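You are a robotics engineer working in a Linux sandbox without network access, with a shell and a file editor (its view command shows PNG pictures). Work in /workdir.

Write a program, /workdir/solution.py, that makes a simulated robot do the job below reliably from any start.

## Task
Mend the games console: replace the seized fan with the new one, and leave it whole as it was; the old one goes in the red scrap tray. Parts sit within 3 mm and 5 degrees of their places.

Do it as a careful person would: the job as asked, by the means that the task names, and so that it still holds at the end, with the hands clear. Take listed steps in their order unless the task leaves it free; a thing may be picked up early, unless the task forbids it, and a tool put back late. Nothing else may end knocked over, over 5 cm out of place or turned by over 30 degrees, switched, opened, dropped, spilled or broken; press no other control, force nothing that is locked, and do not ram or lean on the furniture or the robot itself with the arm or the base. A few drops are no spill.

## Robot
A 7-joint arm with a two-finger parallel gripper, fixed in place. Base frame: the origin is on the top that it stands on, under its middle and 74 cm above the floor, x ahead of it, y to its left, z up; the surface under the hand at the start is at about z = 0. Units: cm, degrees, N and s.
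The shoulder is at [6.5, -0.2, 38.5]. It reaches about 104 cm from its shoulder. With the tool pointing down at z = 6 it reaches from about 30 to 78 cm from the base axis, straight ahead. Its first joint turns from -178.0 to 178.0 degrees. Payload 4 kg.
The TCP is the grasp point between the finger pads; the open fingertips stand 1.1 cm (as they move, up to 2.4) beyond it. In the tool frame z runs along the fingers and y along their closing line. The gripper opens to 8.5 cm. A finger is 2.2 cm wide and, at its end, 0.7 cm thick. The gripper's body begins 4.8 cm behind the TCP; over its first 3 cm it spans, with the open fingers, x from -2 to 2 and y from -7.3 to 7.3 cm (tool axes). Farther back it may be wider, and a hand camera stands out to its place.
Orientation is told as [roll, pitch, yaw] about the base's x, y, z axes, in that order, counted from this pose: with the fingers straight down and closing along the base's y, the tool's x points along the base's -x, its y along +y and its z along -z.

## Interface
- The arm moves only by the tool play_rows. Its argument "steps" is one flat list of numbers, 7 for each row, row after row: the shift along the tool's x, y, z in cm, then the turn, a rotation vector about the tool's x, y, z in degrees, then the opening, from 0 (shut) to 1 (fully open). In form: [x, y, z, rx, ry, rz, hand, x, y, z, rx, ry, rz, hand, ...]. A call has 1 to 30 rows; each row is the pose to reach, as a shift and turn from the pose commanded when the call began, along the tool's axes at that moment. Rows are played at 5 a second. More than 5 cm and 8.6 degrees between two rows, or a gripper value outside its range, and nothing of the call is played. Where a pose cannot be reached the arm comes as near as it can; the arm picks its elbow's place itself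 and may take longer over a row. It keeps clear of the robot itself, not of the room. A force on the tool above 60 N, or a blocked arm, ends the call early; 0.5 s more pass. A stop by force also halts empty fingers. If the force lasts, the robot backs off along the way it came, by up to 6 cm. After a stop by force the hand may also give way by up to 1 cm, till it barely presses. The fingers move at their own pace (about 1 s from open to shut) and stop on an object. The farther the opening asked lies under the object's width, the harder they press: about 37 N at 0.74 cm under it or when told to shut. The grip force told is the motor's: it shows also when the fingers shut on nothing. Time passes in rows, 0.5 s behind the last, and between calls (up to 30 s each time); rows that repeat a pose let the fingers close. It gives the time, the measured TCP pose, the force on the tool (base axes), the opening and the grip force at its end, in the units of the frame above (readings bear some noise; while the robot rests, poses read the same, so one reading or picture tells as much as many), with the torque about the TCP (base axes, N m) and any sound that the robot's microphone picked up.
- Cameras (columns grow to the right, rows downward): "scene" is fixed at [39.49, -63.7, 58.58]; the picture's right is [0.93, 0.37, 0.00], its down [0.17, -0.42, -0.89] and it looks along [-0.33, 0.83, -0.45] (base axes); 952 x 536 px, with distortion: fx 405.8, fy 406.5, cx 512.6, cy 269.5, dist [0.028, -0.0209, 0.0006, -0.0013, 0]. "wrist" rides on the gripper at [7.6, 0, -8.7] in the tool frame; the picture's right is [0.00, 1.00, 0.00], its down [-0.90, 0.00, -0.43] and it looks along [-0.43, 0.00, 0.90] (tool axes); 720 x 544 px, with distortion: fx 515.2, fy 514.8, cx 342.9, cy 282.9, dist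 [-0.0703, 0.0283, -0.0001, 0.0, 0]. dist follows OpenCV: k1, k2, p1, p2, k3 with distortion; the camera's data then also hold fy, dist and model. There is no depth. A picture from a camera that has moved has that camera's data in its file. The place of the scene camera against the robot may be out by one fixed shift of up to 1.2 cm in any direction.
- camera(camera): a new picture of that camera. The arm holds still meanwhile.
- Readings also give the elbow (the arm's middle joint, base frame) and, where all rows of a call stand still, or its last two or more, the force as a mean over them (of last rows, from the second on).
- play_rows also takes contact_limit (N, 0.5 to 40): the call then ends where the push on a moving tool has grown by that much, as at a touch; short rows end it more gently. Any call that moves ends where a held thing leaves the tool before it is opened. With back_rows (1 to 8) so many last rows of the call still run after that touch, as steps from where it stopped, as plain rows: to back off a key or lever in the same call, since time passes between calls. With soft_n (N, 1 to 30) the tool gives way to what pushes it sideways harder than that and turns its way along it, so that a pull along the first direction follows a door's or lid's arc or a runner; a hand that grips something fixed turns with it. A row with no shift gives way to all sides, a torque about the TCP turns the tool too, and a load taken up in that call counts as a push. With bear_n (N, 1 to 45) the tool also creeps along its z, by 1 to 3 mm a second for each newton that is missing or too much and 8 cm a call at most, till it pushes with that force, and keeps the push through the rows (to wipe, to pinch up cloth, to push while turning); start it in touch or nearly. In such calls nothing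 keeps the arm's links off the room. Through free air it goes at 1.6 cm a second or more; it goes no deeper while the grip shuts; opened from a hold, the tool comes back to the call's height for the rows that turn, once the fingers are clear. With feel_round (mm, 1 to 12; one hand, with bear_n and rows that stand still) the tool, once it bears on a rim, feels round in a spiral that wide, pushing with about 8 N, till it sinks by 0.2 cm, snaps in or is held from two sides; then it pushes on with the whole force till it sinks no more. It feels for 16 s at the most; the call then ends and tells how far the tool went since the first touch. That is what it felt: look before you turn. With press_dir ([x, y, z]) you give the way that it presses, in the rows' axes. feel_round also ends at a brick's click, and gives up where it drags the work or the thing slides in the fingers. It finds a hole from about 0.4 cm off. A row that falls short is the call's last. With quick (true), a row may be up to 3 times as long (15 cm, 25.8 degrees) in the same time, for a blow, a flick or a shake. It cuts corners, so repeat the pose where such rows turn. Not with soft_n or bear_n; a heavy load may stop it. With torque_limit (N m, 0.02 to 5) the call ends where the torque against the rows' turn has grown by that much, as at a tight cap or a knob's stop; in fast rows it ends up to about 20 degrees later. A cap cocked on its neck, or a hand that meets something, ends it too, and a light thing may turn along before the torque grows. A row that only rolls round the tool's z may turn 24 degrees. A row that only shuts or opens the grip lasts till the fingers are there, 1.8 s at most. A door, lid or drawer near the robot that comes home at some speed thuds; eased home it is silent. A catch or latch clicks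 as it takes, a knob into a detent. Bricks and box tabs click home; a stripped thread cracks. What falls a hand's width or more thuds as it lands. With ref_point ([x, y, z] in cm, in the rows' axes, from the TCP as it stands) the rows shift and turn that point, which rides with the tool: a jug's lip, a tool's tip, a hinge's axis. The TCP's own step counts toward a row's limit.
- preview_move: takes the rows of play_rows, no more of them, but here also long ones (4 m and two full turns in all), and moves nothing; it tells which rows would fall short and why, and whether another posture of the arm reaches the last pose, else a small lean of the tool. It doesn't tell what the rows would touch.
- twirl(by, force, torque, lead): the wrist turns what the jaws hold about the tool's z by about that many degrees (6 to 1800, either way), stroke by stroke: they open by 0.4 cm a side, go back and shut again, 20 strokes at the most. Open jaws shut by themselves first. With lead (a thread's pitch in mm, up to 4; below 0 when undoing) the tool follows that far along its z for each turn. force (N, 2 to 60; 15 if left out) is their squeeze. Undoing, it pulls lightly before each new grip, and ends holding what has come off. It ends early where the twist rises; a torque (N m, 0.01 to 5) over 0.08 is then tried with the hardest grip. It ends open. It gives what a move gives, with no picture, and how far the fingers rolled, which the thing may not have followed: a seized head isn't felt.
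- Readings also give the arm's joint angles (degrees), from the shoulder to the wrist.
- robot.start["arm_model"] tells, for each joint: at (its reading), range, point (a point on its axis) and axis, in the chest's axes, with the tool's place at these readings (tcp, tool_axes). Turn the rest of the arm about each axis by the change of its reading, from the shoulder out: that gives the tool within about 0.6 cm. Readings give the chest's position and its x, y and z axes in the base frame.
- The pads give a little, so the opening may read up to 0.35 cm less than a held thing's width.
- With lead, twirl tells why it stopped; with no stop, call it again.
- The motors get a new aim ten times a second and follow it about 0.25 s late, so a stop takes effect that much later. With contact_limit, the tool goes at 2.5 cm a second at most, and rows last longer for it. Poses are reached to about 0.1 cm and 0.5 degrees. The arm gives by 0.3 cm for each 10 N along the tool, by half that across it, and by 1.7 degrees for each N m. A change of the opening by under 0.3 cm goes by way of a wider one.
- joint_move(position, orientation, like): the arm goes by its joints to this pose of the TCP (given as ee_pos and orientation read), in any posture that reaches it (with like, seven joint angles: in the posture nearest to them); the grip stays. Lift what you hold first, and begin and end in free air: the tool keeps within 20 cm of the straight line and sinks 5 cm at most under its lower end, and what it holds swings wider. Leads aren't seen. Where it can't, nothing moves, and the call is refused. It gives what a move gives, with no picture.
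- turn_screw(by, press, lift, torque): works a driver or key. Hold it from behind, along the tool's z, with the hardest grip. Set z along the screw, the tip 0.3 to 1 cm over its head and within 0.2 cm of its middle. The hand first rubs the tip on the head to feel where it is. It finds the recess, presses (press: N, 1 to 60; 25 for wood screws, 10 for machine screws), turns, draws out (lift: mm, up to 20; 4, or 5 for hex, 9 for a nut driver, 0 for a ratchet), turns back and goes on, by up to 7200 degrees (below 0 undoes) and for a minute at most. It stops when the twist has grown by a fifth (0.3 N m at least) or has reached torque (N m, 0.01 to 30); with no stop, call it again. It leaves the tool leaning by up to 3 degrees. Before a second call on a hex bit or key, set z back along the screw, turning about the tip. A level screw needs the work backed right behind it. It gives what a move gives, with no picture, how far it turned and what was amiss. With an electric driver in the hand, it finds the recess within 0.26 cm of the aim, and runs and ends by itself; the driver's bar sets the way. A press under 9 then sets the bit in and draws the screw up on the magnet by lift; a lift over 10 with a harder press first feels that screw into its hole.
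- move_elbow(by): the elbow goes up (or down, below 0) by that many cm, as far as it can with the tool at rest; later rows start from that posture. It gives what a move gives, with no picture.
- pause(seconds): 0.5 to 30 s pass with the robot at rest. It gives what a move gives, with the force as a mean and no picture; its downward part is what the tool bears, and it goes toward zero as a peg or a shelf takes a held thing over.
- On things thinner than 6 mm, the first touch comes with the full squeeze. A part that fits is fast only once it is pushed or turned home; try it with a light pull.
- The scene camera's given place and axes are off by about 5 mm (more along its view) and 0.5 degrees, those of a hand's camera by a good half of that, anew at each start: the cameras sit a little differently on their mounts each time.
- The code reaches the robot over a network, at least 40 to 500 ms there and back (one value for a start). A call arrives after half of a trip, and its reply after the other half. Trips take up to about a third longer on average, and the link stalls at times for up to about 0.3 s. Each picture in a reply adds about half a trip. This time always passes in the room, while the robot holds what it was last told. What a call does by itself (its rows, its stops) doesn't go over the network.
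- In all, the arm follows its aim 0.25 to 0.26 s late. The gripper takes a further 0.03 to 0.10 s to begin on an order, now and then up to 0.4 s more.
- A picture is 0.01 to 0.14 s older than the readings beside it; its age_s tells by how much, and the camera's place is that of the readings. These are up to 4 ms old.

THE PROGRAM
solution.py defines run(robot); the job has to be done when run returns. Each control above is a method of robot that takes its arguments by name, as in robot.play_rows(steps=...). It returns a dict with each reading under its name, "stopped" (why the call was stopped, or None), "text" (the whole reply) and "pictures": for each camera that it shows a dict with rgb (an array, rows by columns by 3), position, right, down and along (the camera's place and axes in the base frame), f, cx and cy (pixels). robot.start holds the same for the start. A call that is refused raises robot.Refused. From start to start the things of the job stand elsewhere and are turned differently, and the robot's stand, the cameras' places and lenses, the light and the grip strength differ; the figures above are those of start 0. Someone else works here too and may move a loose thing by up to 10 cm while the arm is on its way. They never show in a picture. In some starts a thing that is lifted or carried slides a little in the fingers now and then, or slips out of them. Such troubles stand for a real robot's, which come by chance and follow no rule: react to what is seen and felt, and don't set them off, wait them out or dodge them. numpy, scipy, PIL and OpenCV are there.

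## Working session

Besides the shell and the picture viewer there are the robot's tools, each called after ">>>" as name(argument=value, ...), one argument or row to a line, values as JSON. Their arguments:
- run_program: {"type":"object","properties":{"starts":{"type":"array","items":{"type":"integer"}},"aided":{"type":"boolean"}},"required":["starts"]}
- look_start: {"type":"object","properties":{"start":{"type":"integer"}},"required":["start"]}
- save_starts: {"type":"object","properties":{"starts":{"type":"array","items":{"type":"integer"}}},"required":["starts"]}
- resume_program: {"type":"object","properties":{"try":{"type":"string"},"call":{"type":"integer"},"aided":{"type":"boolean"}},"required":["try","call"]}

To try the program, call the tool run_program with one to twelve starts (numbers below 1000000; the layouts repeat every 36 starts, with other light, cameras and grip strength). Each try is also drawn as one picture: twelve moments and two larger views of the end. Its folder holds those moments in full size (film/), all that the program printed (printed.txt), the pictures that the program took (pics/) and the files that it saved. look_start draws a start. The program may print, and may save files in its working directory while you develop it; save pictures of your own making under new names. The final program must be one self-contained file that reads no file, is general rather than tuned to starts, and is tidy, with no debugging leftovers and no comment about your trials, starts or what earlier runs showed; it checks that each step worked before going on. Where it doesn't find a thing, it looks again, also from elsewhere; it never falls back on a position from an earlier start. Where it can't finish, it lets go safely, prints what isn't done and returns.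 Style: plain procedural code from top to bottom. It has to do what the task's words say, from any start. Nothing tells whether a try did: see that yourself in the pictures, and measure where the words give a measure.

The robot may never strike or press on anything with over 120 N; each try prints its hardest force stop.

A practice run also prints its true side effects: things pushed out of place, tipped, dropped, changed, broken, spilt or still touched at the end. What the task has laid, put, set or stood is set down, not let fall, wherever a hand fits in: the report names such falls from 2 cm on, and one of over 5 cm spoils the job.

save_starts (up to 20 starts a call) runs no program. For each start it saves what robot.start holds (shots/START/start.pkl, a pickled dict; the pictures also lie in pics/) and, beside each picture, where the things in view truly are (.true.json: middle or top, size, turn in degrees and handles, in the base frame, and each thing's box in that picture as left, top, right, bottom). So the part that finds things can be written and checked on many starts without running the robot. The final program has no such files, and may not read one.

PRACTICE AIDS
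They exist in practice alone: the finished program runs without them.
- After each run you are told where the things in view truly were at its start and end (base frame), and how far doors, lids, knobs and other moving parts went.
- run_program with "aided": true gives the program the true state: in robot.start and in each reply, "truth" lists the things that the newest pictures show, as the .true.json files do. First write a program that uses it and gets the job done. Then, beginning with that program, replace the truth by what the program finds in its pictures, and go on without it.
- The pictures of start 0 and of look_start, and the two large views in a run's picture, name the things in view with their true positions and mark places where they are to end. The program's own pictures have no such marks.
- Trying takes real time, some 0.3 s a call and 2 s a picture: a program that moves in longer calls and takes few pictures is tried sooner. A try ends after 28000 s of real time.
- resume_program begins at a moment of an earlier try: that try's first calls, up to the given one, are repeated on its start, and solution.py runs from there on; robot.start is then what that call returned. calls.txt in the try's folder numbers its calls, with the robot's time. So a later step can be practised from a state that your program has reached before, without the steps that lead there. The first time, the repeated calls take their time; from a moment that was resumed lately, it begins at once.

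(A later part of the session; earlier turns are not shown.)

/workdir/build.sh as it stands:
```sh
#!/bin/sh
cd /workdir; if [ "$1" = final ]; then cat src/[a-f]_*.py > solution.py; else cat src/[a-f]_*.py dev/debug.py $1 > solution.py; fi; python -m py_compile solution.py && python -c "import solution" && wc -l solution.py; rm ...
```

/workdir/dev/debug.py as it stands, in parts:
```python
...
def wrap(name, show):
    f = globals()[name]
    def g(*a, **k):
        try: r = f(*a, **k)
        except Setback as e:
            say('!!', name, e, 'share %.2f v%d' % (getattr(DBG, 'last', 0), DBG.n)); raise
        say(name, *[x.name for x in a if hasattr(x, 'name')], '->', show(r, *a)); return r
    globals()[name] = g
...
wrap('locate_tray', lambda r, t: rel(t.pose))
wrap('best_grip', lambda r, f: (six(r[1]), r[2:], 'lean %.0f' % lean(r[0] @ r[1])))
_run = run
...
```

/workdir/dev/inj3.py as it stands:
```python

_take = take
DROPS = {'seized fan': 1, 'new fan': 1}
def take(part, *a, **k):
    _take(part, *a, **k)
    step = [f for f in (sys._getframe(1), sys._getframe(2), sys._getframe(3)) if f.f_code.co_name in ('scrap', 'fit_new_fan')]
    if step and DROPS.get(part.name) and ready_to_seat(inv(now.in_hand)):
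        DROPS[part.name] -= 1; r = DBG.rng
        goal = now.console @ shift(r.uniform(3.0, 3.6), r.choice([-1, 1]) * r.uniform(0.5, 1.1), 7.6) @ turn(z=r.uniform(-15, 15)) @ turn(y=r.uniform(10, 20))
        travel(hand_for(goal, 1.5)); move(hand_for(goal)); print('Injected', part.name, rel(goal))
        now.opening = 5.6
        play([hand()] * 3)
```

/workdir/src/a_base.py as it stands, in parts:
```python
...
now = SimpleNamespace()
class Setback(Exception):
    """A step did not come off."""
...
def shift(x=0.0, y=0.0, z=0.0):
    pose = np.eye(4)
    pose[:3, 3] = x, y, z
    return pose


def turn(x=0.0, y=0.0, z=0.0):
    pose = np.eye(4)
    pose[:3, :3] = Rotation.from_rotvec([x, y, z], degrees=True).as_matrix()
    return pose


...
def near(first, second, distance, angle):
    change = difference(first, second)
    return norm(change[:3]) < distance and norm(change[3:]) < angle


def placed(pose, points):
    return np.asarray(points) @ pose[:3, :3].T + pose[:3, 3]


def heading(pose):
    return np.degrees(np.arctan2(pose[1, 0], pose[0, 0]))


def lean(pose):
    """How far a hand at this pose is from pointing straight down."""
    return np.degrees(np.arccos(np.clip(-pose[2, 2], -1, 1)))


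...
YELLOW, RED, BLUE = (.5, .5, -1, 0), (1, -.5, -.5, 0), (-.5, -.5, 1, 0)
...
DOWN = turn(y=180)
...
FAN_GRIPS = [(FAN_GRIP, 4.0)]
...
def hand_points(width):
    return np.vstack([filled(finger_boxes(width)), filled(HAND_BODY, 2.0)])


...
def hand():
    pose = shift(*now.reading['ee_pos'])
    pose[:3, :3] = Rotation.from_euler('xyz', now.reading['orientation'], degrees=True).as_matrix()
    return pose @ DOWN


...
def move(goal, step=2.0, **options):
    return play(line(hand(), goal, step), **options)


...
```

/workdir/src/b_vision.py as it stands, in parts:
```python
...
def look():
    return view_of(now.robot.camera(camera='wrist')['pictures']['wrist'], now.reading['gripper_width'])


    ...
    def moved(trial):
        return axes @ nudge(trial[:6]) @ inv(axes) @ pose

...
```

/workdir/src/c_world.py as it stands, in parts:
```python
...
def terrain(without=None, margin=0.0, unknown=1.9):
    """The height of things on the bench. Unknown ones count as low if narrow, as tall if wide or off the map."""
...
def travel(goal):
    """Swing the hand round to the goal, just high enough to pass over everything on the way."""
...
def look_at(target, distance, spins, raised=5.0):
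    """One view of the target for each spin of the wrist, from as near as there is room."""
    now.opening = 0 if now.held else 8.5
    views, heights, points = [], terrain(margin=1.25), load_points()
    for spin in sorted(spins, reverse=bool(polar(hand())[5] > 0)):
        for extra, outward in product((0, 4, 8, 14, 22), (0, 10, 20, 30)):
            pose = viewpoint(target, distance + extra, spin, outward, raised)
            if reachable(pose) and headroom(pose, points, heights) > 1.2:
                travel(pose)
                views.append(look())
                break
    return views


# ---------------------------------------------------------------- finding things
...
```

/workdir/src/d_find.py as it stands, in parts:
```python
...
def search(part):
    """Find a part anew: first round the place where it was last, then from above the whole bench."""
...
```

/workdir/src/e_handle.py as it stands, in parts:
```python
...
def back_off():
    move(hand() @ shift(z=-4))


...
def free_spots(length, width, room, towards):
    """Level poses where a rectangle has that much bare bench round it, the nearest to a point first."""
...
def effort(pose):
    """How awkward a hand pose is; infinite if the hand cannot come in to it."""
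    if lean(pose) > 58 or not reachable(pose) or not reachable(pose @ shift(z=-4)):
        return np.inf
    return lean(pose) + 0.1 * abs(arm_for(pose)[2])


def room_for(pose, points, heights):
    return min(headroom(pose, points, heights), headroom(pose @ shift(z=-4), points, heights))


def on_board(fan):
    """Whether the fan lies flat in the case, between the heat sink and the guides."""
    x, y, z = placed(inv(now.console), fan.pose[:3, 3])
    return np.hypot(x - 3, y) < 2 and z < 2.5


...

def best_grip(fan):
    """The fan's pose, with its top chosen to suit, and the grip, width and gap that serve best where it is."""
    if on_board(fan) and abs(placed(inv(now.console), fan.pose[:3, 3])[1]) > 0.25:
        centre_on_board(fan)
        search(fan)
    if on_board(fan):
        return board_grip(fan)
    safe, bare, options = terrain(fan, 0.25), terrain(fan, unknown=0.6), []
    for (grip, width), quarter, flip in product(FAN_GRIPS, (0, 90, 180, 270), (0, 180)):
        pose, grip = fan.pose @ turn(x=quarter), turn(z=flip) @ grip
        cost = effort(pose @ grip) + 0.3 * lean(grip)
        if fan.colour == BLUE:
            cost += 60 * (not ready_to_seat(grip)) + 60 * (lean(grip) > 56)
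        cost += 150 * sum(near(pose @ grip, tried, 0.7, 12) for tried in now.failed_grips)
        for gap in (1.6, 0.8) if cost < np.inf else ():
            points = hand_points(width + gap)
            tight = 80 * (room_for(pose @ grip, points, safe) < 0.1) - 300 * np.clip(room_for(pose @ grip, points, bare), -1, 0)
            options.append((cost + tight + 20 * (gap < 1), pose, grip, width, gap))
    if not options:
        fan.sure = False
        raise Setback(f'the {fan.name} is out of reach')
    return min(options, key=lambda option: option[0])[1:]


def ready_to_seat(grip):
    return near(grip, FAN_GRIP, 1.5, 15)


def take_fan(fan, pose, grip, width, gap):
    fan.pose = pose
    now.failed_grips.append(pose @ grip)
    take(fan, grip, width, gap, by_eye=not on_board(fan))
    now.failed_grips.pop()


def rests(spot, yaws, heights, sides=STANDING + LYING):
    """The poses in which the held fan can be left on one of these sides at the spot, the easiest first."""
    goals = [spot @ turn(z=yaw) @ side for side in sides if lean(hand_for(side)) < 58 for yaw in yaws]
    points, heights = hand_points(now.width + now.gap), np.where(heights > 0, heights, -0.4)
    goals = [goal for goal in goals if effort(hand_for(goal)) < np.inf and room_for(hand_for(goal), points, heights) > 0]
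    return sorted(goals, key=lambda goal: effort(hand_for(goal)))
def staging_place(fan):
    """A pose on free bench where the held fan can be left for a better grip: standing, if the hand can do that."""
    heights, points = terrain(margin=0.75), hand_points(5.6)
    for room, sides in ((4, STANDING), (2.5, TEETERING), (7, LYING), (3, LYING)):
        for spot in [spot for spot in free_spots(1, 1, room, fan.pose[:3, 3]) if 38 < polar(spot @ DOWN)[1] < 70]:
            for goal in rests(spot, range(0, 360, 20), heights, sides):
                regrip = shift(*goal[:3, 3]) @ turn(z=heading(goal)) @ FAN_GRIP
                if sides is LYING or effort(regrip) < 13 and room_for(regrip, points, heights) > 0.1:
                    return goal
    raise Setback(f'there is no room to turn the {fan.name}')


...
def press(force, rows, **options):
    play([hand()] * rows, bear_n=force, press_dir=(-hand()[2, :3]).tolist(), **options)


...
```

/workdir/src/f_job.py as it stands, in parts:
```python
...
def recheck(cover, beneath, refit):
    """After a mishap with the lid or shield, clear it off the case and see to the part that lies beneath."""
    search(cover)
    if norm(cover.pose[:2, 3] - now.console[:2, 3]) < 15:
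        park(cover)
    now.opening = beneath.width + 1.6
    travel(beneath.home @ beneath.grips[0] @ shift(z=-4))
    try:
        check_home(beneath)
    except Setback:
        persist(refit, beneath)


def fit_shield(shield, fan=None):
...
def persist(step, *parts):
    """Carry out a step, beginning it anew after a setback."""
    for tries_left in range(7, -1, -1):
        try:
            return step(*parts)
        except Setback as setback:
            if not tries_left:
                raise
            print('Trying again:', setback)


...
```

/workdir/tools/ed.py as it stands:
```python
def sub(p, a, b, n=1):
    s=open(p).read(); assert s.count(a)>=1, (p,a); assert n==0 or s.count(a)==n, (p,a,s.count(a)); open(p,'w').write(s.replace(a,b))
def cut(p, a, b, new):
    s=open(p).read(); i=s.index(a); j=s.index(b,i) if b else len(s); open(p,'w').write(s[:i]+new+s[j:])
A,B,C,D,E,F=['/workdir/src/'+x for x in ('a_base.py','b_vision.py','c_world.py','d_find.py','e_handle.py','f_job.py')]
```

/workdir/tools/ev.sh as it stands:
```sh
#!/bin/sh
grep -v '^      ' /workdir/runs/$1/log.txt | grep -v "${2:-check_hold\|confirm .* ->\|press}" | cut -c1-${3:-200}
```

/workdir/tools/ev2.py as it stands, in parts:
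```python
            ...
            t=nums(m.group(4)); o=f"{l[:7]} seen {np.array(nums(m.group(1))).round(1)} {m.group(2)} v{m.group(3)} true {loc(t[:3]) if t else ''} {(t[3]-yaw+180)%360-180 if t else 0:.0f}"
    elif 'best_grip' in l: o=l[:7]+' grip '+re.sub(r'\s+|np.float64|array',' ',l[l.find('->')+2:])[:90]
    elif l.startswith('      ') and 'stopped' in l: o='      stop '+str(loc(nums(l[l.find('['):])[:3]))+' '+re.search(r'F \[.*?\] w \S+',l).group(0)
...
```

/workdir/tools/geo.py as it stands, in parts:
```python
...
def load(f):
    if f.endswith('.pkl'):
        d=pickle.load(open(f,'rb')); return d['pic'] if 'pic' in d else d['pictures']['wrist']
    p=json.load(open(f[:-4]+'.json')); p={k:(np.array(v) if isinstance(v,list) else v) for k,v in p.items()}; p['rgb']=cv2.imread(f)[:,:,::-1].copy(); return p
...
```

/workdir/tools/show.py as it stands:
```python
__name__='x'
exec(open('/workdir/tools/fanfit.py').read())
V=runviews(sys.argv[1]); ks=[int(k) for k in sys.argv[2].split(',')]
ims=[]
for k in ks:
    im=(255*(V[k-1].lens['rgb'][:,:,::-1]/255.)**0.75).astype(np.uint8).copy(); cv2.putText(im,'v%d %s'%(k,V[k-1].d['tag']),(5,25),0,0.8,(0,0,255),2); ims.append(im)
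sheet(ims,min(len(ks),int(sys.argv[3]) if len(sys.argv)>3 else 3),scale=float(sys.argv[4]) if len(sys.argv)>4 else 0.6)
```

```bash
cd /workdir; cat > /tmp/e7.py <<'EOF'
exec(open('/workdir/tools/ed.py').read())
cut(E, "def on_board(fan):", "def ready_to_seat", '''def best_grip(fan):
    """The fan's pose, with its top chosen to suit, and the grip, width and gap that serve best where it is.

    Also tells whether that grip is doubtful: short of room, or one that has failed before.
    """
    safe, bare, options = terrain(fan, 0.25), terrain(fan, unknown=0.6), []
    for (grip, width), quarter, flip in product(FAN_GRIPS, (0, 90, 180, 270), (0, 180)):
        pose, grip = fan.pose @ turn(x=quarter), turn(z=flip) @ grip
        cost = effort(pose @ grip) + 0.3 * lean(grip)
        if fan.colour == BLUE:
            cost += 60 * (not ready_to_seat(grip)) + 60 * (lean(grip) > 56)
        failures = sum(near(pose @ grip, tried, 0.7, 12) for tried in now.failed_grips)
        for gap in (1.6, 0.8) if cost < np.inf else ():
            points = hand_points(width + gap)
            doubt = 150 * failures - 300 * np.clip(room_for(pose @ grip, points, bare), -1, 0)
            tight = 80 * (room_for(pose @ grip, points, safe) < 0.1) + 20 * (gap < 1)
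            options.append((cost + doubt + tight, (pose, grip, width, gap, True), doubt > 60))
    if not options:
        fan.sure = False
        raise Setback(f'the {fan.name} is out of reach')
    return min(options, key=lambda option: option[0])[1:]


def square_up(x, y, skew):
    """Press on a fan that has fallen on the board, and slide it flat and square before the middle of the guides."""
    spin = min((-90, 90), key=lambda spin: effort(now.console @ shift(x, y, 5) @ turn(z=spin) @ DOWN))
    touch, now.opening = now.console @ shift(x, y, 5) @ turn(z=spin + skew / 2) @ DOWN, 1.4
    travel(touch @ shift(z=-4.5))
    move(touch @ shift(z=0.6), 0.25, contact_limit=2)
    press(4, 4)
    for goal, twist in ((shift(3.1), 0), (shift(3.3), -skew / 2)):
        goal = shift(z=hand()[2, 3]) @ now.console @ goal @ turn(z=spin + twist) @ DOWN
        move(goal, 0.06, bear_n=4)
    back_off()


def choose_grip(fan):
    """How to take the fan. Between the heat sink, the posts and the guides it may first have to be moved."""
    for _ in range(4):
        choice, doubtful = best_grip(fan)
        inside = inv(now.console) @ fan.pose
        (x, y, z), skew = inside[:3, 3], (heading(inside @ turn(z=90)) + 45) % 90 - 45
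        if np.hypot(x - 3, y) > 2.2 or z > 2.5 and not doubtful:
            break
        if z < 2.5 and abs(y) < 0.25 and abs(skew) < 12:
            pose = now.console @ shift(x, y, 2) @ turn(y=-90 * np.sign(inside[2, 0]))
            tips = now.console @ shift((3.7, 3.55, 3.85)[len(now.failed_grips) % 3], y, 1.85) @ turn(y=10)
            goal = min((tips @ shift(z=2.1) @ turn(z=spin) @ DOWN for spin in (0, 180)), key=effort)
            return pose, inv(pose) @ goal, 4.0, 1.1, False
        fan.sure = False
        square_up(x, y, skew * (z < 2.5))
        search(fan)
    return choice


''')
sub(E, "def take_fan(fan, pose, grip, width, gap):", "def take_fan(fan, pose, grip, width, gap, by_eye):")
sub(E, "by_eye=not on_board(fan))", "by_eye)")
sub(F, "best_grip(fan)", "choose_grip(fan)", 2)
sub('/workdir/dev/debug.py', "wrap('best_grip',", "wrap('choose_grip',")
sub('/workdir/tools/ev2.py', "'best_grip'", "'choose_grip'")
EOF
python /tmp/e7.py; sed -i 's/r.uniform(-15, 15)) @ turn(y=r.uniform(10, 20))/r.uniform(-25, 25)) @ turn(y=r.uniform(10, 20))/' dev/inj3.py; ./build.sh dev/inj3.py
```

```text
1227 solution.py
```

>>> run_program(
  starts=[18,22,24,25],
  aided=true,
)

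```text
start 18: the program ran to its end; ended at 502 s after 268 calls; force stops 0; side effects: none; picture: runs/030_start18/film.png
truly, at the start (base frame, cm): new fan middle [48.7, 20.6, 2.4], turned -180.0 degrees; console lid middle [63.9, 25.2, 6.3], turned -135.0 degrees; red scrap tray top [56.8, 5.4, 0.4], turned -135.0 degrees; red scrap tray middle [56.8, 5.4, 1.3], turned -135.0 degrees; fan holder middle [48.6, 15.9, 0.9], turned -100.0 degrees; leaflet middle [82.1, -0.7, 13.3], turned -136.0 degrees; ball top middle [35.1, -11.8, 3.0], turned -135.0 degrees; memory card middle [40.2, -16.8, 3.3], turned -135.0 degrees; dust washer middle [31.2, -7.8, 1.9], turned -135.0 degrees; shaft sleeve middle [27.2, -3.9, 2.1], turned -135.0 degrees; peg holder middle [31.2, -7.8, 1.2], turned -135.0 degrees
truly, at the end (base frame, cm): console lid middle [63.9, 25.2, 6.3], turned -135.0 degrees; seized fan middle [56.7, 5.4, 1.0], turned 67.0 degrees; red scrap tray top [56.8, 5.4, 0.4], turned -135.0 degrees; fan holder middle [48.6, 15.9, 0.9], turned -100.0 degrees; red scrap tray middle [56.8, 5.4, 1.3], turned -135.0 degrees; leaflet middle [82.1, -0.7, 13.3], turned -136.0 degrees
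 seized fan slipped out of the fingers;  new fan slipped out of the fingers;  lid slipped out of the fingers; The console is mended and closed; the seized fan is in the tray. | real 362 s, 78 views

start 22: the program ran to its end; ended at 521 s after 289 calls; force stops 0; side effects: none; picture: runs/030_start22/film.png
truly, at the start (base frame, cm): new fan middle [19.7, 34.4, 2.0], turned 7.0 degrees; console lid middle [22.3, 63.0, 6.3], turned -90.0 degrees; red scrap tray top [31.3, 44.0, 0.4], turned -90.0 degrees; memory card middle [35.3, 16.5, 3.3], turned -90.0 degrees; leaflet middle [50.0, 51.5, 13.3], turned -83.0 degrees; ball top middle [28.2, 16.5, 3.0], turned -90.0 degrees; red scrap tray middle [31.3, 44.0, 1.3], turned -90.0 degrees; dust washer middle [22.6, 16.5, 1.9], turned -90.0 degrees; peg holder middle [22.6, 16.5, 1.2], turned -90.0 degrees; shaft sleeve middle [17.0, 16.5, 2.1], turned -90.0 degrees; fan holder middle [18.3, 45.5, 0.9], turned -90.0 degrees; leaflet middle [54.2, -4.0, 13.3], turned -90.0 degrees
truly, at the end (base frame, cm): console lid middle [22.3, 63.0, 6.3], turned -90.0 degrees; seized fan middle [31.3, 44.0, 1.0], turned 177.0 degrees; red scrap tray top [31.3, 44.0, 0.4], turned -90.0 degrees; fan holder middle [18.3, 45.5, 0.9], turned -90.0 degrees; red scrap tray middle [31.3, 44.0, 1.3], turned -90.0 degrees; leaflet middle [50.0, 51.5, 13.3], turned -83.0 degrees
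 seized fan slipped out of the fingers;  new fan slipped out of the fingers; The console is mended and closed; the seized fan is in the tray. | real 383 s, 76 views

start 24: the program ran to its end; ended at 405 s after 237 calls; force stops 0; side effects: none; picture: runs/030_start24/film.png
truly, at the start (base frame, cm): new fan middle [14.4, 54.2, 2.0], turned -119.0 degrees; console lid middle [27.3, 53.0, 6.3], turned -90.0 degrees; memory card middle [40.3, 6.5, 3.3], turned -90.0 degrees; ball top middle [33.2, 6.5, 3.0], turned -90.0 degrees; red scrap tray middle [36.3, 34.0, 1.3], turned -90.0 degrees; dust washer middle [27.6, 6.5, 1.9], turned -90.0 degrees; peg holder middle [27.6, 6.5, 1.2], turned -90.0 degrees; leaflet middle [59.2, -14.0, 13.3], turned -90.0 degrees; shaft sleeve middle [22.0, 6.5, 2.1], turned -90.0 degrees; leaflet middle [55.5, 50.0, 13.3], turned -90.0 degrees; fan holder middle [23.3, 35.5, 0.9], turned -90.0 degrees
truly, at the end (base frame, cm): console lid middle [27.3, 53.0, 6.3], turned -90.0 degrees; seized fan middle [36.1, 34.0, 1.0], turned 179.0 degrees; fan holder middle [23.3, 35.5, 0.9], turned -90.0 degrees; red scrap tray middle [36.3, 34.0, 1.3], turned -90.0 degrees; leaflet middle [55.5, 50.0, 13.3], turned -90.0 degrees
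 seized fan slipped out of the fingers;  new fan slipped out of the fingers; The console is mended and closed; the seized fan is in the tray. | real 298 s, 63 views

start 25: the program ran to its end; ended at 491 s after 280 calls; force stops 0; side effects: none; picture: runs/030_start25/film.png
truly, at the start (base frame, cm): new fan middle [14.4, 46.4, 2.0], turned -51.0 degrees; console lid middle [27.3, 58.0, 6.3], turned -90.0 degrees; red scrap tray top [36.3, 39.0, 0.4], turned -90.0 degrees; fan holder middle [23.3, 40.5, 0.9], turned -90.0 degrees; red scrap tray middle [36.3, 39.0, 1.3], turned -90.0 degrees
truly, at the end (base frame, cm): console lid middle [27.3, 58.0, 6.3], turned -90.0 degrees; seized fan middle [36.3, 39.2, 2.4], turned -93.0 degrees; red scrap tray top [36.3, 39.1, 0.4], turned -90.0 degrees; fan holder middle [23.3, 40.5, 0.9], turned -90.0 degrees; red scrap tray middle [36.3, 39.1, 1.3], turned -90.0 degrees; leaflet middle [48.8, 74.9, 13.3], turned -101.0 degrees
 seized fan slipped out of the fingers;  new fan slipped out of the fingers;  lid is not where it was; The console is mended and closed; the seized fan is in the tray. | real 358 s, 77 views
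```

```bash
cd /workdir; for s in 18 22 24 25; do echo == $s; python tools/ev2.py 030_start$s 'Injected seized' | grep 'seen\|Trying\|grip  \|Inj' | cut -c1-100; done; grep -h 'stopped' runs/030*/log.txt | grep -o 'F \[[^]]*\]' | python -c "
import sys,numpy as np
print(sorted(round(np.linalg.norm(eval(l[2:])),1) for l in sys.stdin)[-5:])"
```

```text
== 18
Injected seized fan [  3.24  -1.     7.6    0.    19.02 -24.35]
Trying again: the seized fan slipped out of the fingers
[148.8] seen [   3.4   -1.1    2.8 -178.9   56.1  -36.3] 0.65 v23 true [ 3.4  -1.17  2.9 ] -37
[194.9] seen [ 3.4 -0.   1.9 83.6 86.5 57.4] 0.53 v29 true [ 3.33 -0.11  2.  ] 82
[232.9] seen [  3.3  -0.2   1.9 -60.   89.4 -72.3] 0.48 v34 true [ 3.26 -0.18  2.  ] 69
[270.4] seen [  3.2  -0.1   1.9 158.6  88.6 -29.4] 0.52 v39 true [ 3.19 -0.11  2.  ] -123
[270.4] grip  ( ([ -1.92, -0. , 0.87, -180. , 80. , -180. ]), (4.0, 1.1, False), 'lean 10')
[302.7] grip  ( ([ 0. , 0. , 2.7, 180. , 0. , 180. ]), (4.0, 1.6, True), 'lean 14')
Injected new fan [ 3.16  0.56  7.6   0.   18.9   0.54]
Trying again: the new fan slipped out of the fingers
[340.4] seen [  2.1   0.6   3.4  90.2   0.3 -33.2] 0.82 v48 true [1.99 0.53 3.4 ] -33
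[340.4] grip  ( ([ 0. , 0. , 2.7, 180. , 0. , -90. ]), (1.2, 1.6, True), 'lean 0')
[379.2] seen [   1.9   13.2    2.  -179.9   -0.  -120.4] 0.93 v53 true [ 1.75 13.19  2.  ] -120
[379.2] grip  ( ([ 0. , 0. , 2.7, 180. , 0. , 180. ]), (4.0, 1.6, True), 'lean 0')
Trying again: the lid slipped out of the fingers
== 22
Injected seized fan [ 3.33  0.75  7.6  -0.   10.78 -2.27]
Trying again: the seized fan slipped out of the fingers
[147.0] seen [  2.2   0.5   3.   86.4 -53.8   2.6] 0.51 v25 true [2.24 0.47 3.  ] 0
[192.2] seen [  3.4   0.4   1.9 -18.7 -86.2 111.5] 0.50 v31 true [3.44 0.27 2.  ] -86
[227.8] seen [  3.3  -0.1   1.9  58.7 -86.4 122.2] 0.56 v36 true [ 3.24 -0.13  2.  ] 71
[227.8] grip  ( ([ 1.92, 0. , -0.81, 0. , -80. , -0. ]), (4.0, 1.1, False), 'lean 10')
[260.0] grip  ( ([ 0. , 0. , 2.7, 180. , 0. , 180. ]), (4.0, 1.6, True), 'lean 0')
Injected new fan [ 3.01  0.6   7.6   0.   12.1  23.41]
Trying again: the new fan slipped out of the fingers
[303.2] seen [  2.6  -1.1   2.   -2.2 -85.4  91.2] 0.78 v45 true [ 2.65 -1.13  2.  ] -90
[347.1] seen [  3.3   0.1   2.    1.8 -87.1  88.3] 0.79 v50 true [3.34 0.07 2.  ] -90
[347.1] grip  ( ([ 1.92, 0. , -0.63, 0. , -80. , -0. ]), (4.0, 1.1, False), 'lean 10')
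[388.5] seen [  32.     7.     0.6 -130.3  -90.     0. ] 0.84 v54 true [31.92  6.96  0.6 ] -49
[388.5] grip  ( ([ 2.09, 0. , 1.46, 180. , -55. , 180. ]), (4.0, 1.6, True), 'lean 35')
[433.3] seen [   8.    12.9    2.     0.5   -0.3 -120.2] 0.88 v59 true [ 8.   12.79  2.  ] -120
[433.3] grip  ( ([ 0. , 0. , 2.7, 180. , 0. , 180. ]), (4.0, 1.6, True), 'lean 1')
== 24
Injected seized fan [ 3.2  -0.8   7.6   0.   12.65 -2.44]
Trying again: the seized fan slipped out of the fingers
[195.3] seen [  1.6   1.2   3.4  12.8 -42.4  21.7] 0.67 v30 true [1.64 1.09 3.5 ] 23
[203.9] grip  ( ([ 2.09, 0. , 1.46, 180. , -55. , 180. ]), (4.0, 1.6, True), 'lean 15')
[233.3] grip  ( ([ 0. , 0. , 2.7, 180. , 0. , 180. ]), (4.0, 1.6, True), 'lean 1')
Injected new fan [ 3.38 -0.84  7.6   0.   19.62  7.68]
Trying again: the new fan slipped out of the fingers
[275.4] seen [  4.6  -0.2   3.2  23.9  59.2 -84.9] 0.83 v41 true [ 4.65 -0.29  3.2 ] -84
[275.4] grip  ( ([ -2.09, 0. , 1.46, 180. , -55. , -0. ]), (4.0, 1.6, True), 'lean 14')
[316.4] seen [ -4.  -20.9   2.   90.   -0.  -99.7] 0.85 v46 true [ -3.97 -20.93   2.  ] -100
[316.4] grip  ( ([ 0. , 0. , 2.7, 180. , 0. , 180. ]), (4.0, 1.6, True), 'lean 0')
== 25
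Injected seized fan [ 3.17 -0.56  7.6  -0.   15.44 16.83]
Trying again: the seized fan slipped out of the fingers
[164.5] seen [ 4.  -1.6  3.3 -1.  -1.  32.2] 0.51 v28 true [ 3.96 -1.49  3.4 ] 32
[172.7] grip  ( ([ 0. , 0. , 2.7, 180. , 0. , 180. ]), (4.0, 1.6, True), 'lean 1')
[196.5] grip  ( ([ 0. , 0. , 2.7, 180. , 0. , 180. ]), (4.0, 1.6, True), 'lean 0')
Injected new fan [ 3.22 -0.91  7.6  -0.   14.36  6.54]
Trying again: the new fan slipped out of the fingers
[235.5] seen [  3.4  -0.7   2.  163.4 -89.1  99. ] 0.88 v39 true [ 3.46 -0.7   2.  ] -162
[280.4] seen [   3.3    0.1    2.  -135.2  -89.3   44.4] 0.80 v44 true [3.35 0.1  2.  ] -96
[280.4] grip  ( ([ 1.92, 0. , -0.63, 0. , -80. , -0. ]), (4.0, 1.1, False), 'lean 10')
[323.4] seen [ 18.   23.    0.6  49.7 -90.    0. ] 0.96 v48 true [18.02 22.99  0.6 ] 54
[323.4] grip  ( ([ 2.09, 0. , 1.46, 180. , -55. , 180. ]), (4.0, 1.6, True), 'lean 35')
[376.1] seen [  21.9   23.     2.    90.4    0.2 -140.8] 0.93 v53 true [21.92 23.01  2.  ] -141
[376.1] grip  ( ([ 0. , 0. , 2.7, 180. , 0. , 180. ]), (4.0, 1.6, True), 'lean 0')
Trying again: the lid is not where it was
[np.float64(1.6), np.float64(1.8), np.float64(2.1), np.float64(2.4), np.float64(3.3)]
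```

```bash
cd /workdir; cat > /tmp/e8.py <<'EOF'
exec(open('/workdir/tools/ed.py').read())
sub(E, "    heights, points = terrain(margin=0.75), hand_points(5.6)\n", "    heights, points, front = terrain(margin=0.75), hand_points(5.6), placed(now.console, (15, -12, 0))\n")
sub(E, "free_spots(1, 1, room, fan.pose[:3, 3])", "free_spots(1, 1, room, front)")
sub(C, """                break
    return views
""", """                break
    return views or [look()]
""")
sub(F, "        except Setback as setback:\n", "        except (Setback, now.robot.Refused) as setback:\n")
sub(F, """    except Setback:
        if now.held:
            now.held = None
""", """    except (Setback, now.robot.Refused):
        if now.held:
            now.held = None
""")
EOF
python /tmp/e8.py; cat > dev/inj1.py <<'EOF'
INJECT = {'park lid': [(1,10)], 'park shield': [(1,11)], 'scrap seized fan': [(1,12)], 'fit_new_fan new fan': [(1,18)], 'fit_shield shield': [(5,14)], 'fit_lid lid': [(5,12)]}
SALT = 2
EOF
./build.sh dev/inj1.py
```

```text
1217 solution.py
```

>>> run_program(
  starts=[26,27,28,29,30],
  aided=true,
)

```text
start 26: the program ran to its end; ended at 481 s after 300 calls; force stops 0; side effects: none; picture: runs/031_start26/film.png
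truly, at the start (base frame, cm): new fan middle [26.3, 41.7, 2.0], turned 97.0 degrees; console lid middle [27.3, 68.0, 6.3], turned -90.0 degrees; red scrap tray top [36.3, 49.0, 0.4], turned -90.0 degrees; ball top middle [33.2, 21.5, 3.0], turned -90.0 degrees; memory card middle [40.3, 21.5, 3.3], turned -90.0 degrees; dust washer middle [27.6, 21.5, 1.9], turned -90.0 degrees; peg holder middle [27.6, 21.5, 1.2], turned -90.0 degrees; shaft sleeve middle [22.0, 21.5, 2.1], turned -90.0 degrees; arcade stick case middle [28.3, 1.0, 4.5], turned -90.0 degrees; red scrap tray middle [36.3, 49.0, 1.3], turned -90.0 degrees; fan holder middle [23.3, 50.5, 0.9], turned -90.0 degrees; leaflet middle [59.2, 1.0, 13.3], turned -90.0 degrees
truly, at the end (base frame, cm): console lid middle [27.3, 68.0, 6.3], turned -90.0 degrees; seized fan middle [36.3, 46.5, 1.0], turned 89.0 degrees; red scrap tray top [36.3, 49.0, 0.4], turned -90.0 degrees; fan holder middle [23.3, 50.5, 0.9], turned -90.0 degrees; red scrap tray middle [36.3, 49.0, 1.3], turned -90.0 degrees; leaflet middle [56.7, 71.8, 13.3], turned -91.0 degrees
 lid slipped out of the fingers;  shield slipped out of the fingers;  seized fan slipped out of the fingers;  new fan is not where it was;  new fan slipped out of the fingers;  shield slipped out of the fingers;  lid slipped out of the fingers; The console is mended and closed; the seized fan is in the tray. | real 316 s, 94 views

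start 27: the program ran to its end; ended at 455 s after 294 calls; force stops 0; side effects: none; picture: runs/031_start27/film.png
truly, at the start (base frame, cm): new fan middle [9.5, 52.3, 2.0], turned -59.0 degrees; console lid middle [22.3, 68.0, 6.3], turned -90.0 degrees; red scrap tray top [31.3, 49.0, 0.4], turned -90.0 degrees; memory card middle [35.3, 21.5, 3.3], turned -90.0 degrees; leaflet middle [54.2, 1.0, 13.3], turned -90.0 degrees; ball top middle [28.2, 21.5, 3.0], turned -90.0 degrees; dust washer middle [22.6, 21.5, 1.9], turned -90.0 degrees
truly, at the end (base frame, cm): console lid middle [22.3, 68.0, 6.3], turned -90.0 degrees; seized fan middle [31.0, 49.1, 1.0], turned -10.0 degrees; red scrap tray top [31.3, 49.0, 0.4], turned -90.0 degrees; fan holder middle [18.2, 50.4, 0.9], turned -90.0 degrees; red scrap tray middle [31.3, 49.0, 1.3], turned -90.0 degrees; leaflet middle [50.4, 60.2, 13.3], turned -85.0 degrees
 lid slipped out of the fingers;  shield slipped out of the fingers;  seized fan slipped out of the fingers;  seized fan is not where it was;  new fan slipped out of the fingers;  shield slipped out of the fingers;  lid slipped out of the fingers; The console is mended and closed; the seized fan is in the tray. | real 335 s, 93 views

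start 28: the program ran to its end; ended at 743 s after 429 calls; force stops 0; side effects: none; picture: runs/031_start28/film.png
truly, at the start (base frame, cm): new fan middle [10.2, 47.3, 2.4], turned -161.0 degrees; console lid middle [22.3, 68.0, 6.3], turned -90.0 degrees; red scrap tray top [31.3, 49.0, 0.4], turned -90.0 degrees; fan holder middle [12.5, 52.6, 0.9], turned -84.0 degrees; shaft sleeve middle [17.0, 21.5, 2.1], turned -90.0 degrees; dust washer middle [22.6, 21.5, 1.9], turned -90.0 degrees; red scrap tray middle [31.3, 49.0, 1.3], turned -90.0 degrees; peg holder middle [22.6, 21.5, 1.2], turned -90.0 degrees; memory card middle [35.3, 21.5, 3.3], turned -90.0 degrees
truly, at the end (base frame, cm): new fan middle [22.3, 61.8, 3.4], turned -90.0 degrees; steel shield middle [22.3, 68.0, 5.9], turned -91.0 degrees; console lid middle [-2.6, 69.3, 3.1], turned -91.0 degrees; seized fan middle [31.2, 49.1, 2.4], turned 1.0 degrees; red scrap tray top [31.3, 49.0, 0.4], turned -90.0 degrees; leaflet middle [47.6, 57.6, 13.3], turned -90.0 degrees; red scrap tray middle [31.3, 49.0, 1.3], turned -90.0 degrees; fan holder middle [12.5, 52.6, 0.9], turned -84.0 degrees
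 lid slipped out of the fingers;  shield slipped out of the fingers;  seized fan slipped out of the fingers;  new fan slipped out of the fingers;  shield slipped out of the fingers;  shield slipped out of the fingers;  shield is not where it was;  lid slipped out of the fingers;  lid was not found;  lid was not found;  lid was not found;  lid was not found;  lid was not found;  lid was not found; Stopped: the lid was not found. Not done: put the lid back | real 517 s, 155 views

start 29: the program ran to its end; ended at 500 s after 283 calls; force stops 0; side effects: none; picture: runs/031_start29/film.png
truly, at the start (base frame, cm): new fan middle [16.5, 44.2, 2.0], turned -114.0 degrees; console lid middle [22.3, 68.0, 6.3], turned -90.0 degrees; red scrap tray top [31.3, 49.0, 0.4], turned -90.0 degrees
truly, at the end (base frame, cm): console lid middle [22.3, 68.0, 6.3], turned -90.0 degrees; seized fan middle [29.3, 50.7, 2.4], turned -91.0 degrees; red scrap tray top [31.3, 49.0, 0.4], turned -90.0 degrees; fan holder middle [18.4, 50.5, 0.9], turned -90.0 degrees; red scrap tray middle [31.3, 49.0, 1.3], turned -90.0 degrees; leaflet middle [49.3, 78.5, 13.3], turned -80.0 degrees
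 lid slipped out of the fingers;  shield slipped out of the fingers;  seized fan slipped out of the fingers;  new fan slipped out of the fingers;  shield slipped out of the fingers;  lid slipped out of the fingers; The console is mended and closed; the seized fan is in the tray. | real 336 s, 87 views

start 30: the program ran to its end; ended at 520 s after 307 calls; force stops 0; side effects: none; picture: runs/031_start30/film.png
truly, at the start (base frame, cm): new fan middle [17.2, 50.0, 2.0], turned 18.0 degrees; console lid middle [27.3, 63.0, 6.3], turned -90.0 degrees; red scrap tray top [36.3, 44.0, 0.4], turned -90.0 degrees; red scrap tray middle [36.3, 44.0, 1.3], turned -90.0 degrees; memory card middle [40.3, 16.5, 3.3], turned -90.0 degrees; ball top middle [33.2, 16.5, 3.0], turned -90.0 degrees; fan holder middle [23.3, 45.5, 0.9], turned -90.0 degrees; peg holder middle [27.6, 16.5, 1.2], turned -90.0 degrees; leaflet middle [53.3, 67.3, 13.3], turned -91.0 degrees
truly, at the end (base frame, cm): console lid middle [27.3, 63.0, 6.3], turned -90.0 degrees; seized fan middle [36.4, 43.9, 2.4], turned -90.0 degrees; red scrap tray top [36.3, 44.0, 0.4], turned -90.0 degrees; fan holder middle [23.3, 45.5, 0.9], turned -90.0 degrees; leaflet middle [51.8, 69.8, 13.3], turned -96.0 degrees; red scrap tray middle [36.3, 44.0, 1.3], turned -90.0 degrees
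 lid slipped out of the fingers;  shield slipped out of the fingers;  seized fan slipped out of the fingers;  new fan slipped out of the fingers;  shield slipped out of the fingers;  lid slipped out of the fingers; The console is mended and closed; the seized fan is in the tray. | real 356 s, 93 views
```

```bash
cd /workdir; tools/ev.sh 031_start28 'check_hold\|press' 170 | tail -32 | head -22; python - <<'EOF'
import pickle,glob
for f in sorted(glob.glob('/workdir/runs/031_start28/v*.pkl'))[84:112]:
    print(f[-7:-4], pickle.load(open(f,'rb'))['tag'], end='; ')
EOF
```

```text
[423.0] search shield -> ('[ 17.74 -19.54  -4.54   0.18  -0.08  -0.5 ] share 0.98 v76', ([2.7, 50.2, 1.3], -91.0, 0))
[427.3] check_home new fan -> [ 6.2 -0.   3.4  0.   0.   0. ] share 0.83 v77
[430.6] !! confirm the shield is not where it was share 0.13 v78
[430.6] !! take the shield is not where it was share 0.13 v78
Trying again: the shield is not where it was
[447.4] search shield -> ('[ 17.22 -27.82  -4.53   0.16  -0.11  -0.36] share 0.98 v83', ([-5.6, 50.8, 1.3], -90.0, 0))
[452.4] check_home new fan -> [ 6.2 -0.   3.4  0.   0.   0. ] share 0.85 v84
[457.0] confirm shield -> [ 17.2  -27.8   -4.48   0.27   0.16  -0.37] share 0.96 v85
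[461.6] confirm shield -> [ 17.22 -27.8   -4.49   0.04   0.08  -0.34] share 0.95 v86
[463.5] take shield -> ('grip', array([  0.33,   0.  ,   8.22, 180.  ,  -8.  , 180.  ]), array([ 0.04,  0.08, -0.03, -0.54,  0.02, -0.12]), 0.23)
[475.6] insert -> [-0.06 -0.06  0.01 -0.21  0.27 -0.48]
[478.5] check_home shield -> [-0.02  0.02  0.07  0.01  0.18  0.01] share 0.96 v90
[481.4] confirm lid -> [  0.06 -18.93  -3.18  -0.     0.09  -0.35] share 0.93 v91
[485.7] confirm lid -> [  0.07 -18.9   -3.16  -0.01   0.02  -0.3 ] share 0.93 v92
[487.4] take lid -> ('grip', array([  0.32,   0.5 ,  10.27, 180.  ,  -8.  , 180.  ]), array([ 0.08, -0.03,  0.  ,  0.08,  0.18,  0.11]), 3.39)
Injected lid row 10 hand [ 0.3  0.4 14.4]
[491.9] !! insert the lid slipped out of the fingers share 0.93 v92
Trying again: the lid slipped out of the fingers
[527.1] !! search the lid was not found share 0.08 v101
Trying again: the lid was not found
[560.8] !! search the lid was not found share 0.07 v110
Trying again: the lid was not found
085 confirm<g; 086 confirm<g; 087 check_hold<g; 088 check_hold<g; 089 check_hold<g; 090 check_home<g; 091 confirm<g; 092 confirm<g; 093 look_at<search; 094 look_at<search; 095 survey<search; 096 survey<search; 097 survey<search; 098 survey<search; 099 look_at<examine; 100 look_at<examine; 101 look_at<examine; 102 look_at<search; 103 look_at<search; 104 survey<search; 105 survey<search; 106 survey<search; 107 survey<search; 108 look_at<examine; 109 look_at<examine; 110 look_at<examine; 111 look_at<search; 112 look_at<search; 
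```

```bash
cd /workdir; python tools/show.py 031_start28 93,94,95,96,97,98 3 0.5; grep -A2 -B3 'Injected lid row 10' runs/031_start28/log.txt | cut -c1-220
```

```text
[485.7] confirm lid -> [  0.07 -18.9   -3.16  -0.01   0.02  -0.3 ] share 0.93 v92
       487.4 play_ [3.91, 67.71, 7.12] [-0.1, 8.2, -90.5] F [1.2, 1.0, 0.0] w 3.39 J [92 65  2 62 -2 45 -1]  
[487.4] take lid -> ('grip', array([  0.32,   0.5 ,  10.27, 180.  ,  -8.  , 180.  ]), array([ 0.08, -0.03,  0.  ,  0.08,  0.18,  0.11]), 3.39)
Injected lid row 10 hand [ 0.3  0.4 14.4]
       491.9 play_ [22.79, 67.68, 14.37] [-0.2, 8.1, -90.5] F [-0.4, -0.5, -0.2] w 4.97 J [75 62  0 53 -2 57 16] INJECTED: the held thing left the tool 
[491.9] !! insert the lid slipped out of the fingers share 0.93 v92
```

View /workdir/view/m.png

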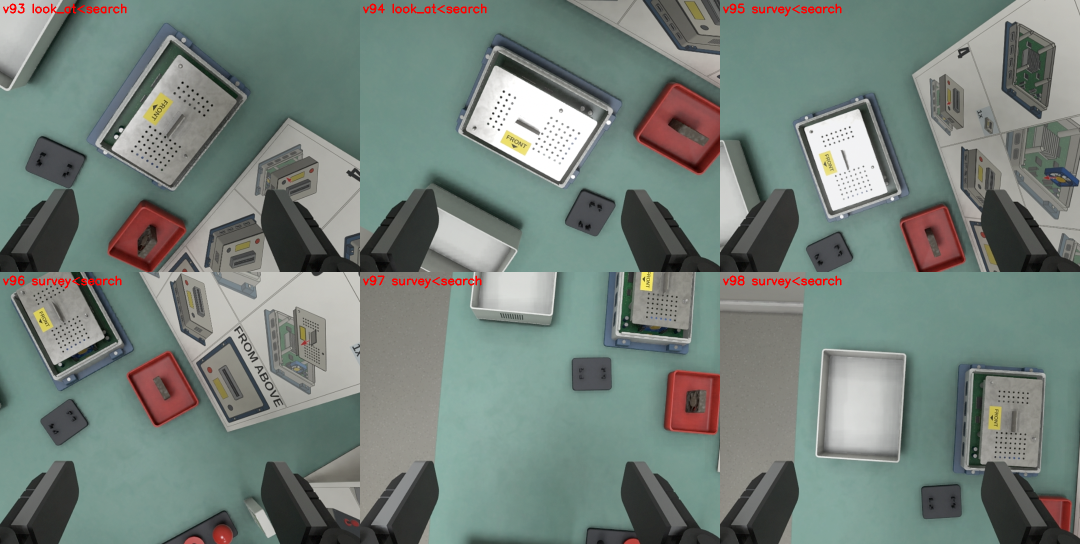

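```bash
cd /workdir; for r in 031_start26 031_start27 030_start25; do tools/ev.sh $r 'check_hold\|press' 150 | grep -B0 -A4 '!! confirm' | grep -v '!! take\|Trying' | head -3; done; tools/ev.sh 031_start26 | grep 'examine_fan new' | head -1; ./build.sh final; awk 'length>120{print FILENAME": "FNR": "length}' solution.py; python -m pyflakes solution.py 2>&1 | head
```

```text
[261.9] !! confirm the new fan is not where it was share 0.92 v47
[283.9] examine_fan new fan -> (np.True_, '[  14.88  -13.21    2.13 -178.86   -0.33  103.05] share 0.75 v52', ([14.1, 53.1, 2.0], 13.0, 0))
[283.9] search new fan -> ('[  14.88  -13.21    2.13 -178.86   -0.33  103.05] share 0.75 v52', ([14.1, 53.1, 2.0], 13.0, 0))
[206.2] !! confirm the seized fan is not where it was share 0.27 v41
[226.3] examine_fan seized fan -> (np.True_, '[ 14.65   1.36   1.04 -55.45  73.43 -22.94] share 0.50 v46', ([23.6, 53.3, 1.1], -148.0, 90))
[226.3] search seized fan -> ('[ 14.65   1.36   1.04 -55.45  73.43 -22.94] share 0.50 v46', ([23.6, 53.3, 1.1], -148.0, 90))
[441.2] !! confirm the lid is not where it was share 0.44 v65
[458.4] search lid -> ('[-10.38 -18.93  -3.26  -0.12  -0.02  -0.25] share 0.97 v70', ([8.4, 68.5, 3.1], -90.0, 0))
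[462.1] check_home shield -> [-0.    0.06  0.02 -0.03  0.29  0.07] share 0.95 v71
[ 67.4] examine_fan new fan -> (np.True_, '[  26.34   -0.94    2.18  179.98    0.24 -172.98] share 0.82 v14', ([26.3, 41.7, 2.0], 97.0, 0))
1121 solution.py
solution.py: 106: 122
solution.py: 113: 123
solution.py: 115: 132
solution.py: 176: 121
solution.py: 459: 123
solution.py: 652: 122
solution.py: 870: 121
python3.13: No module named pyflakes
```

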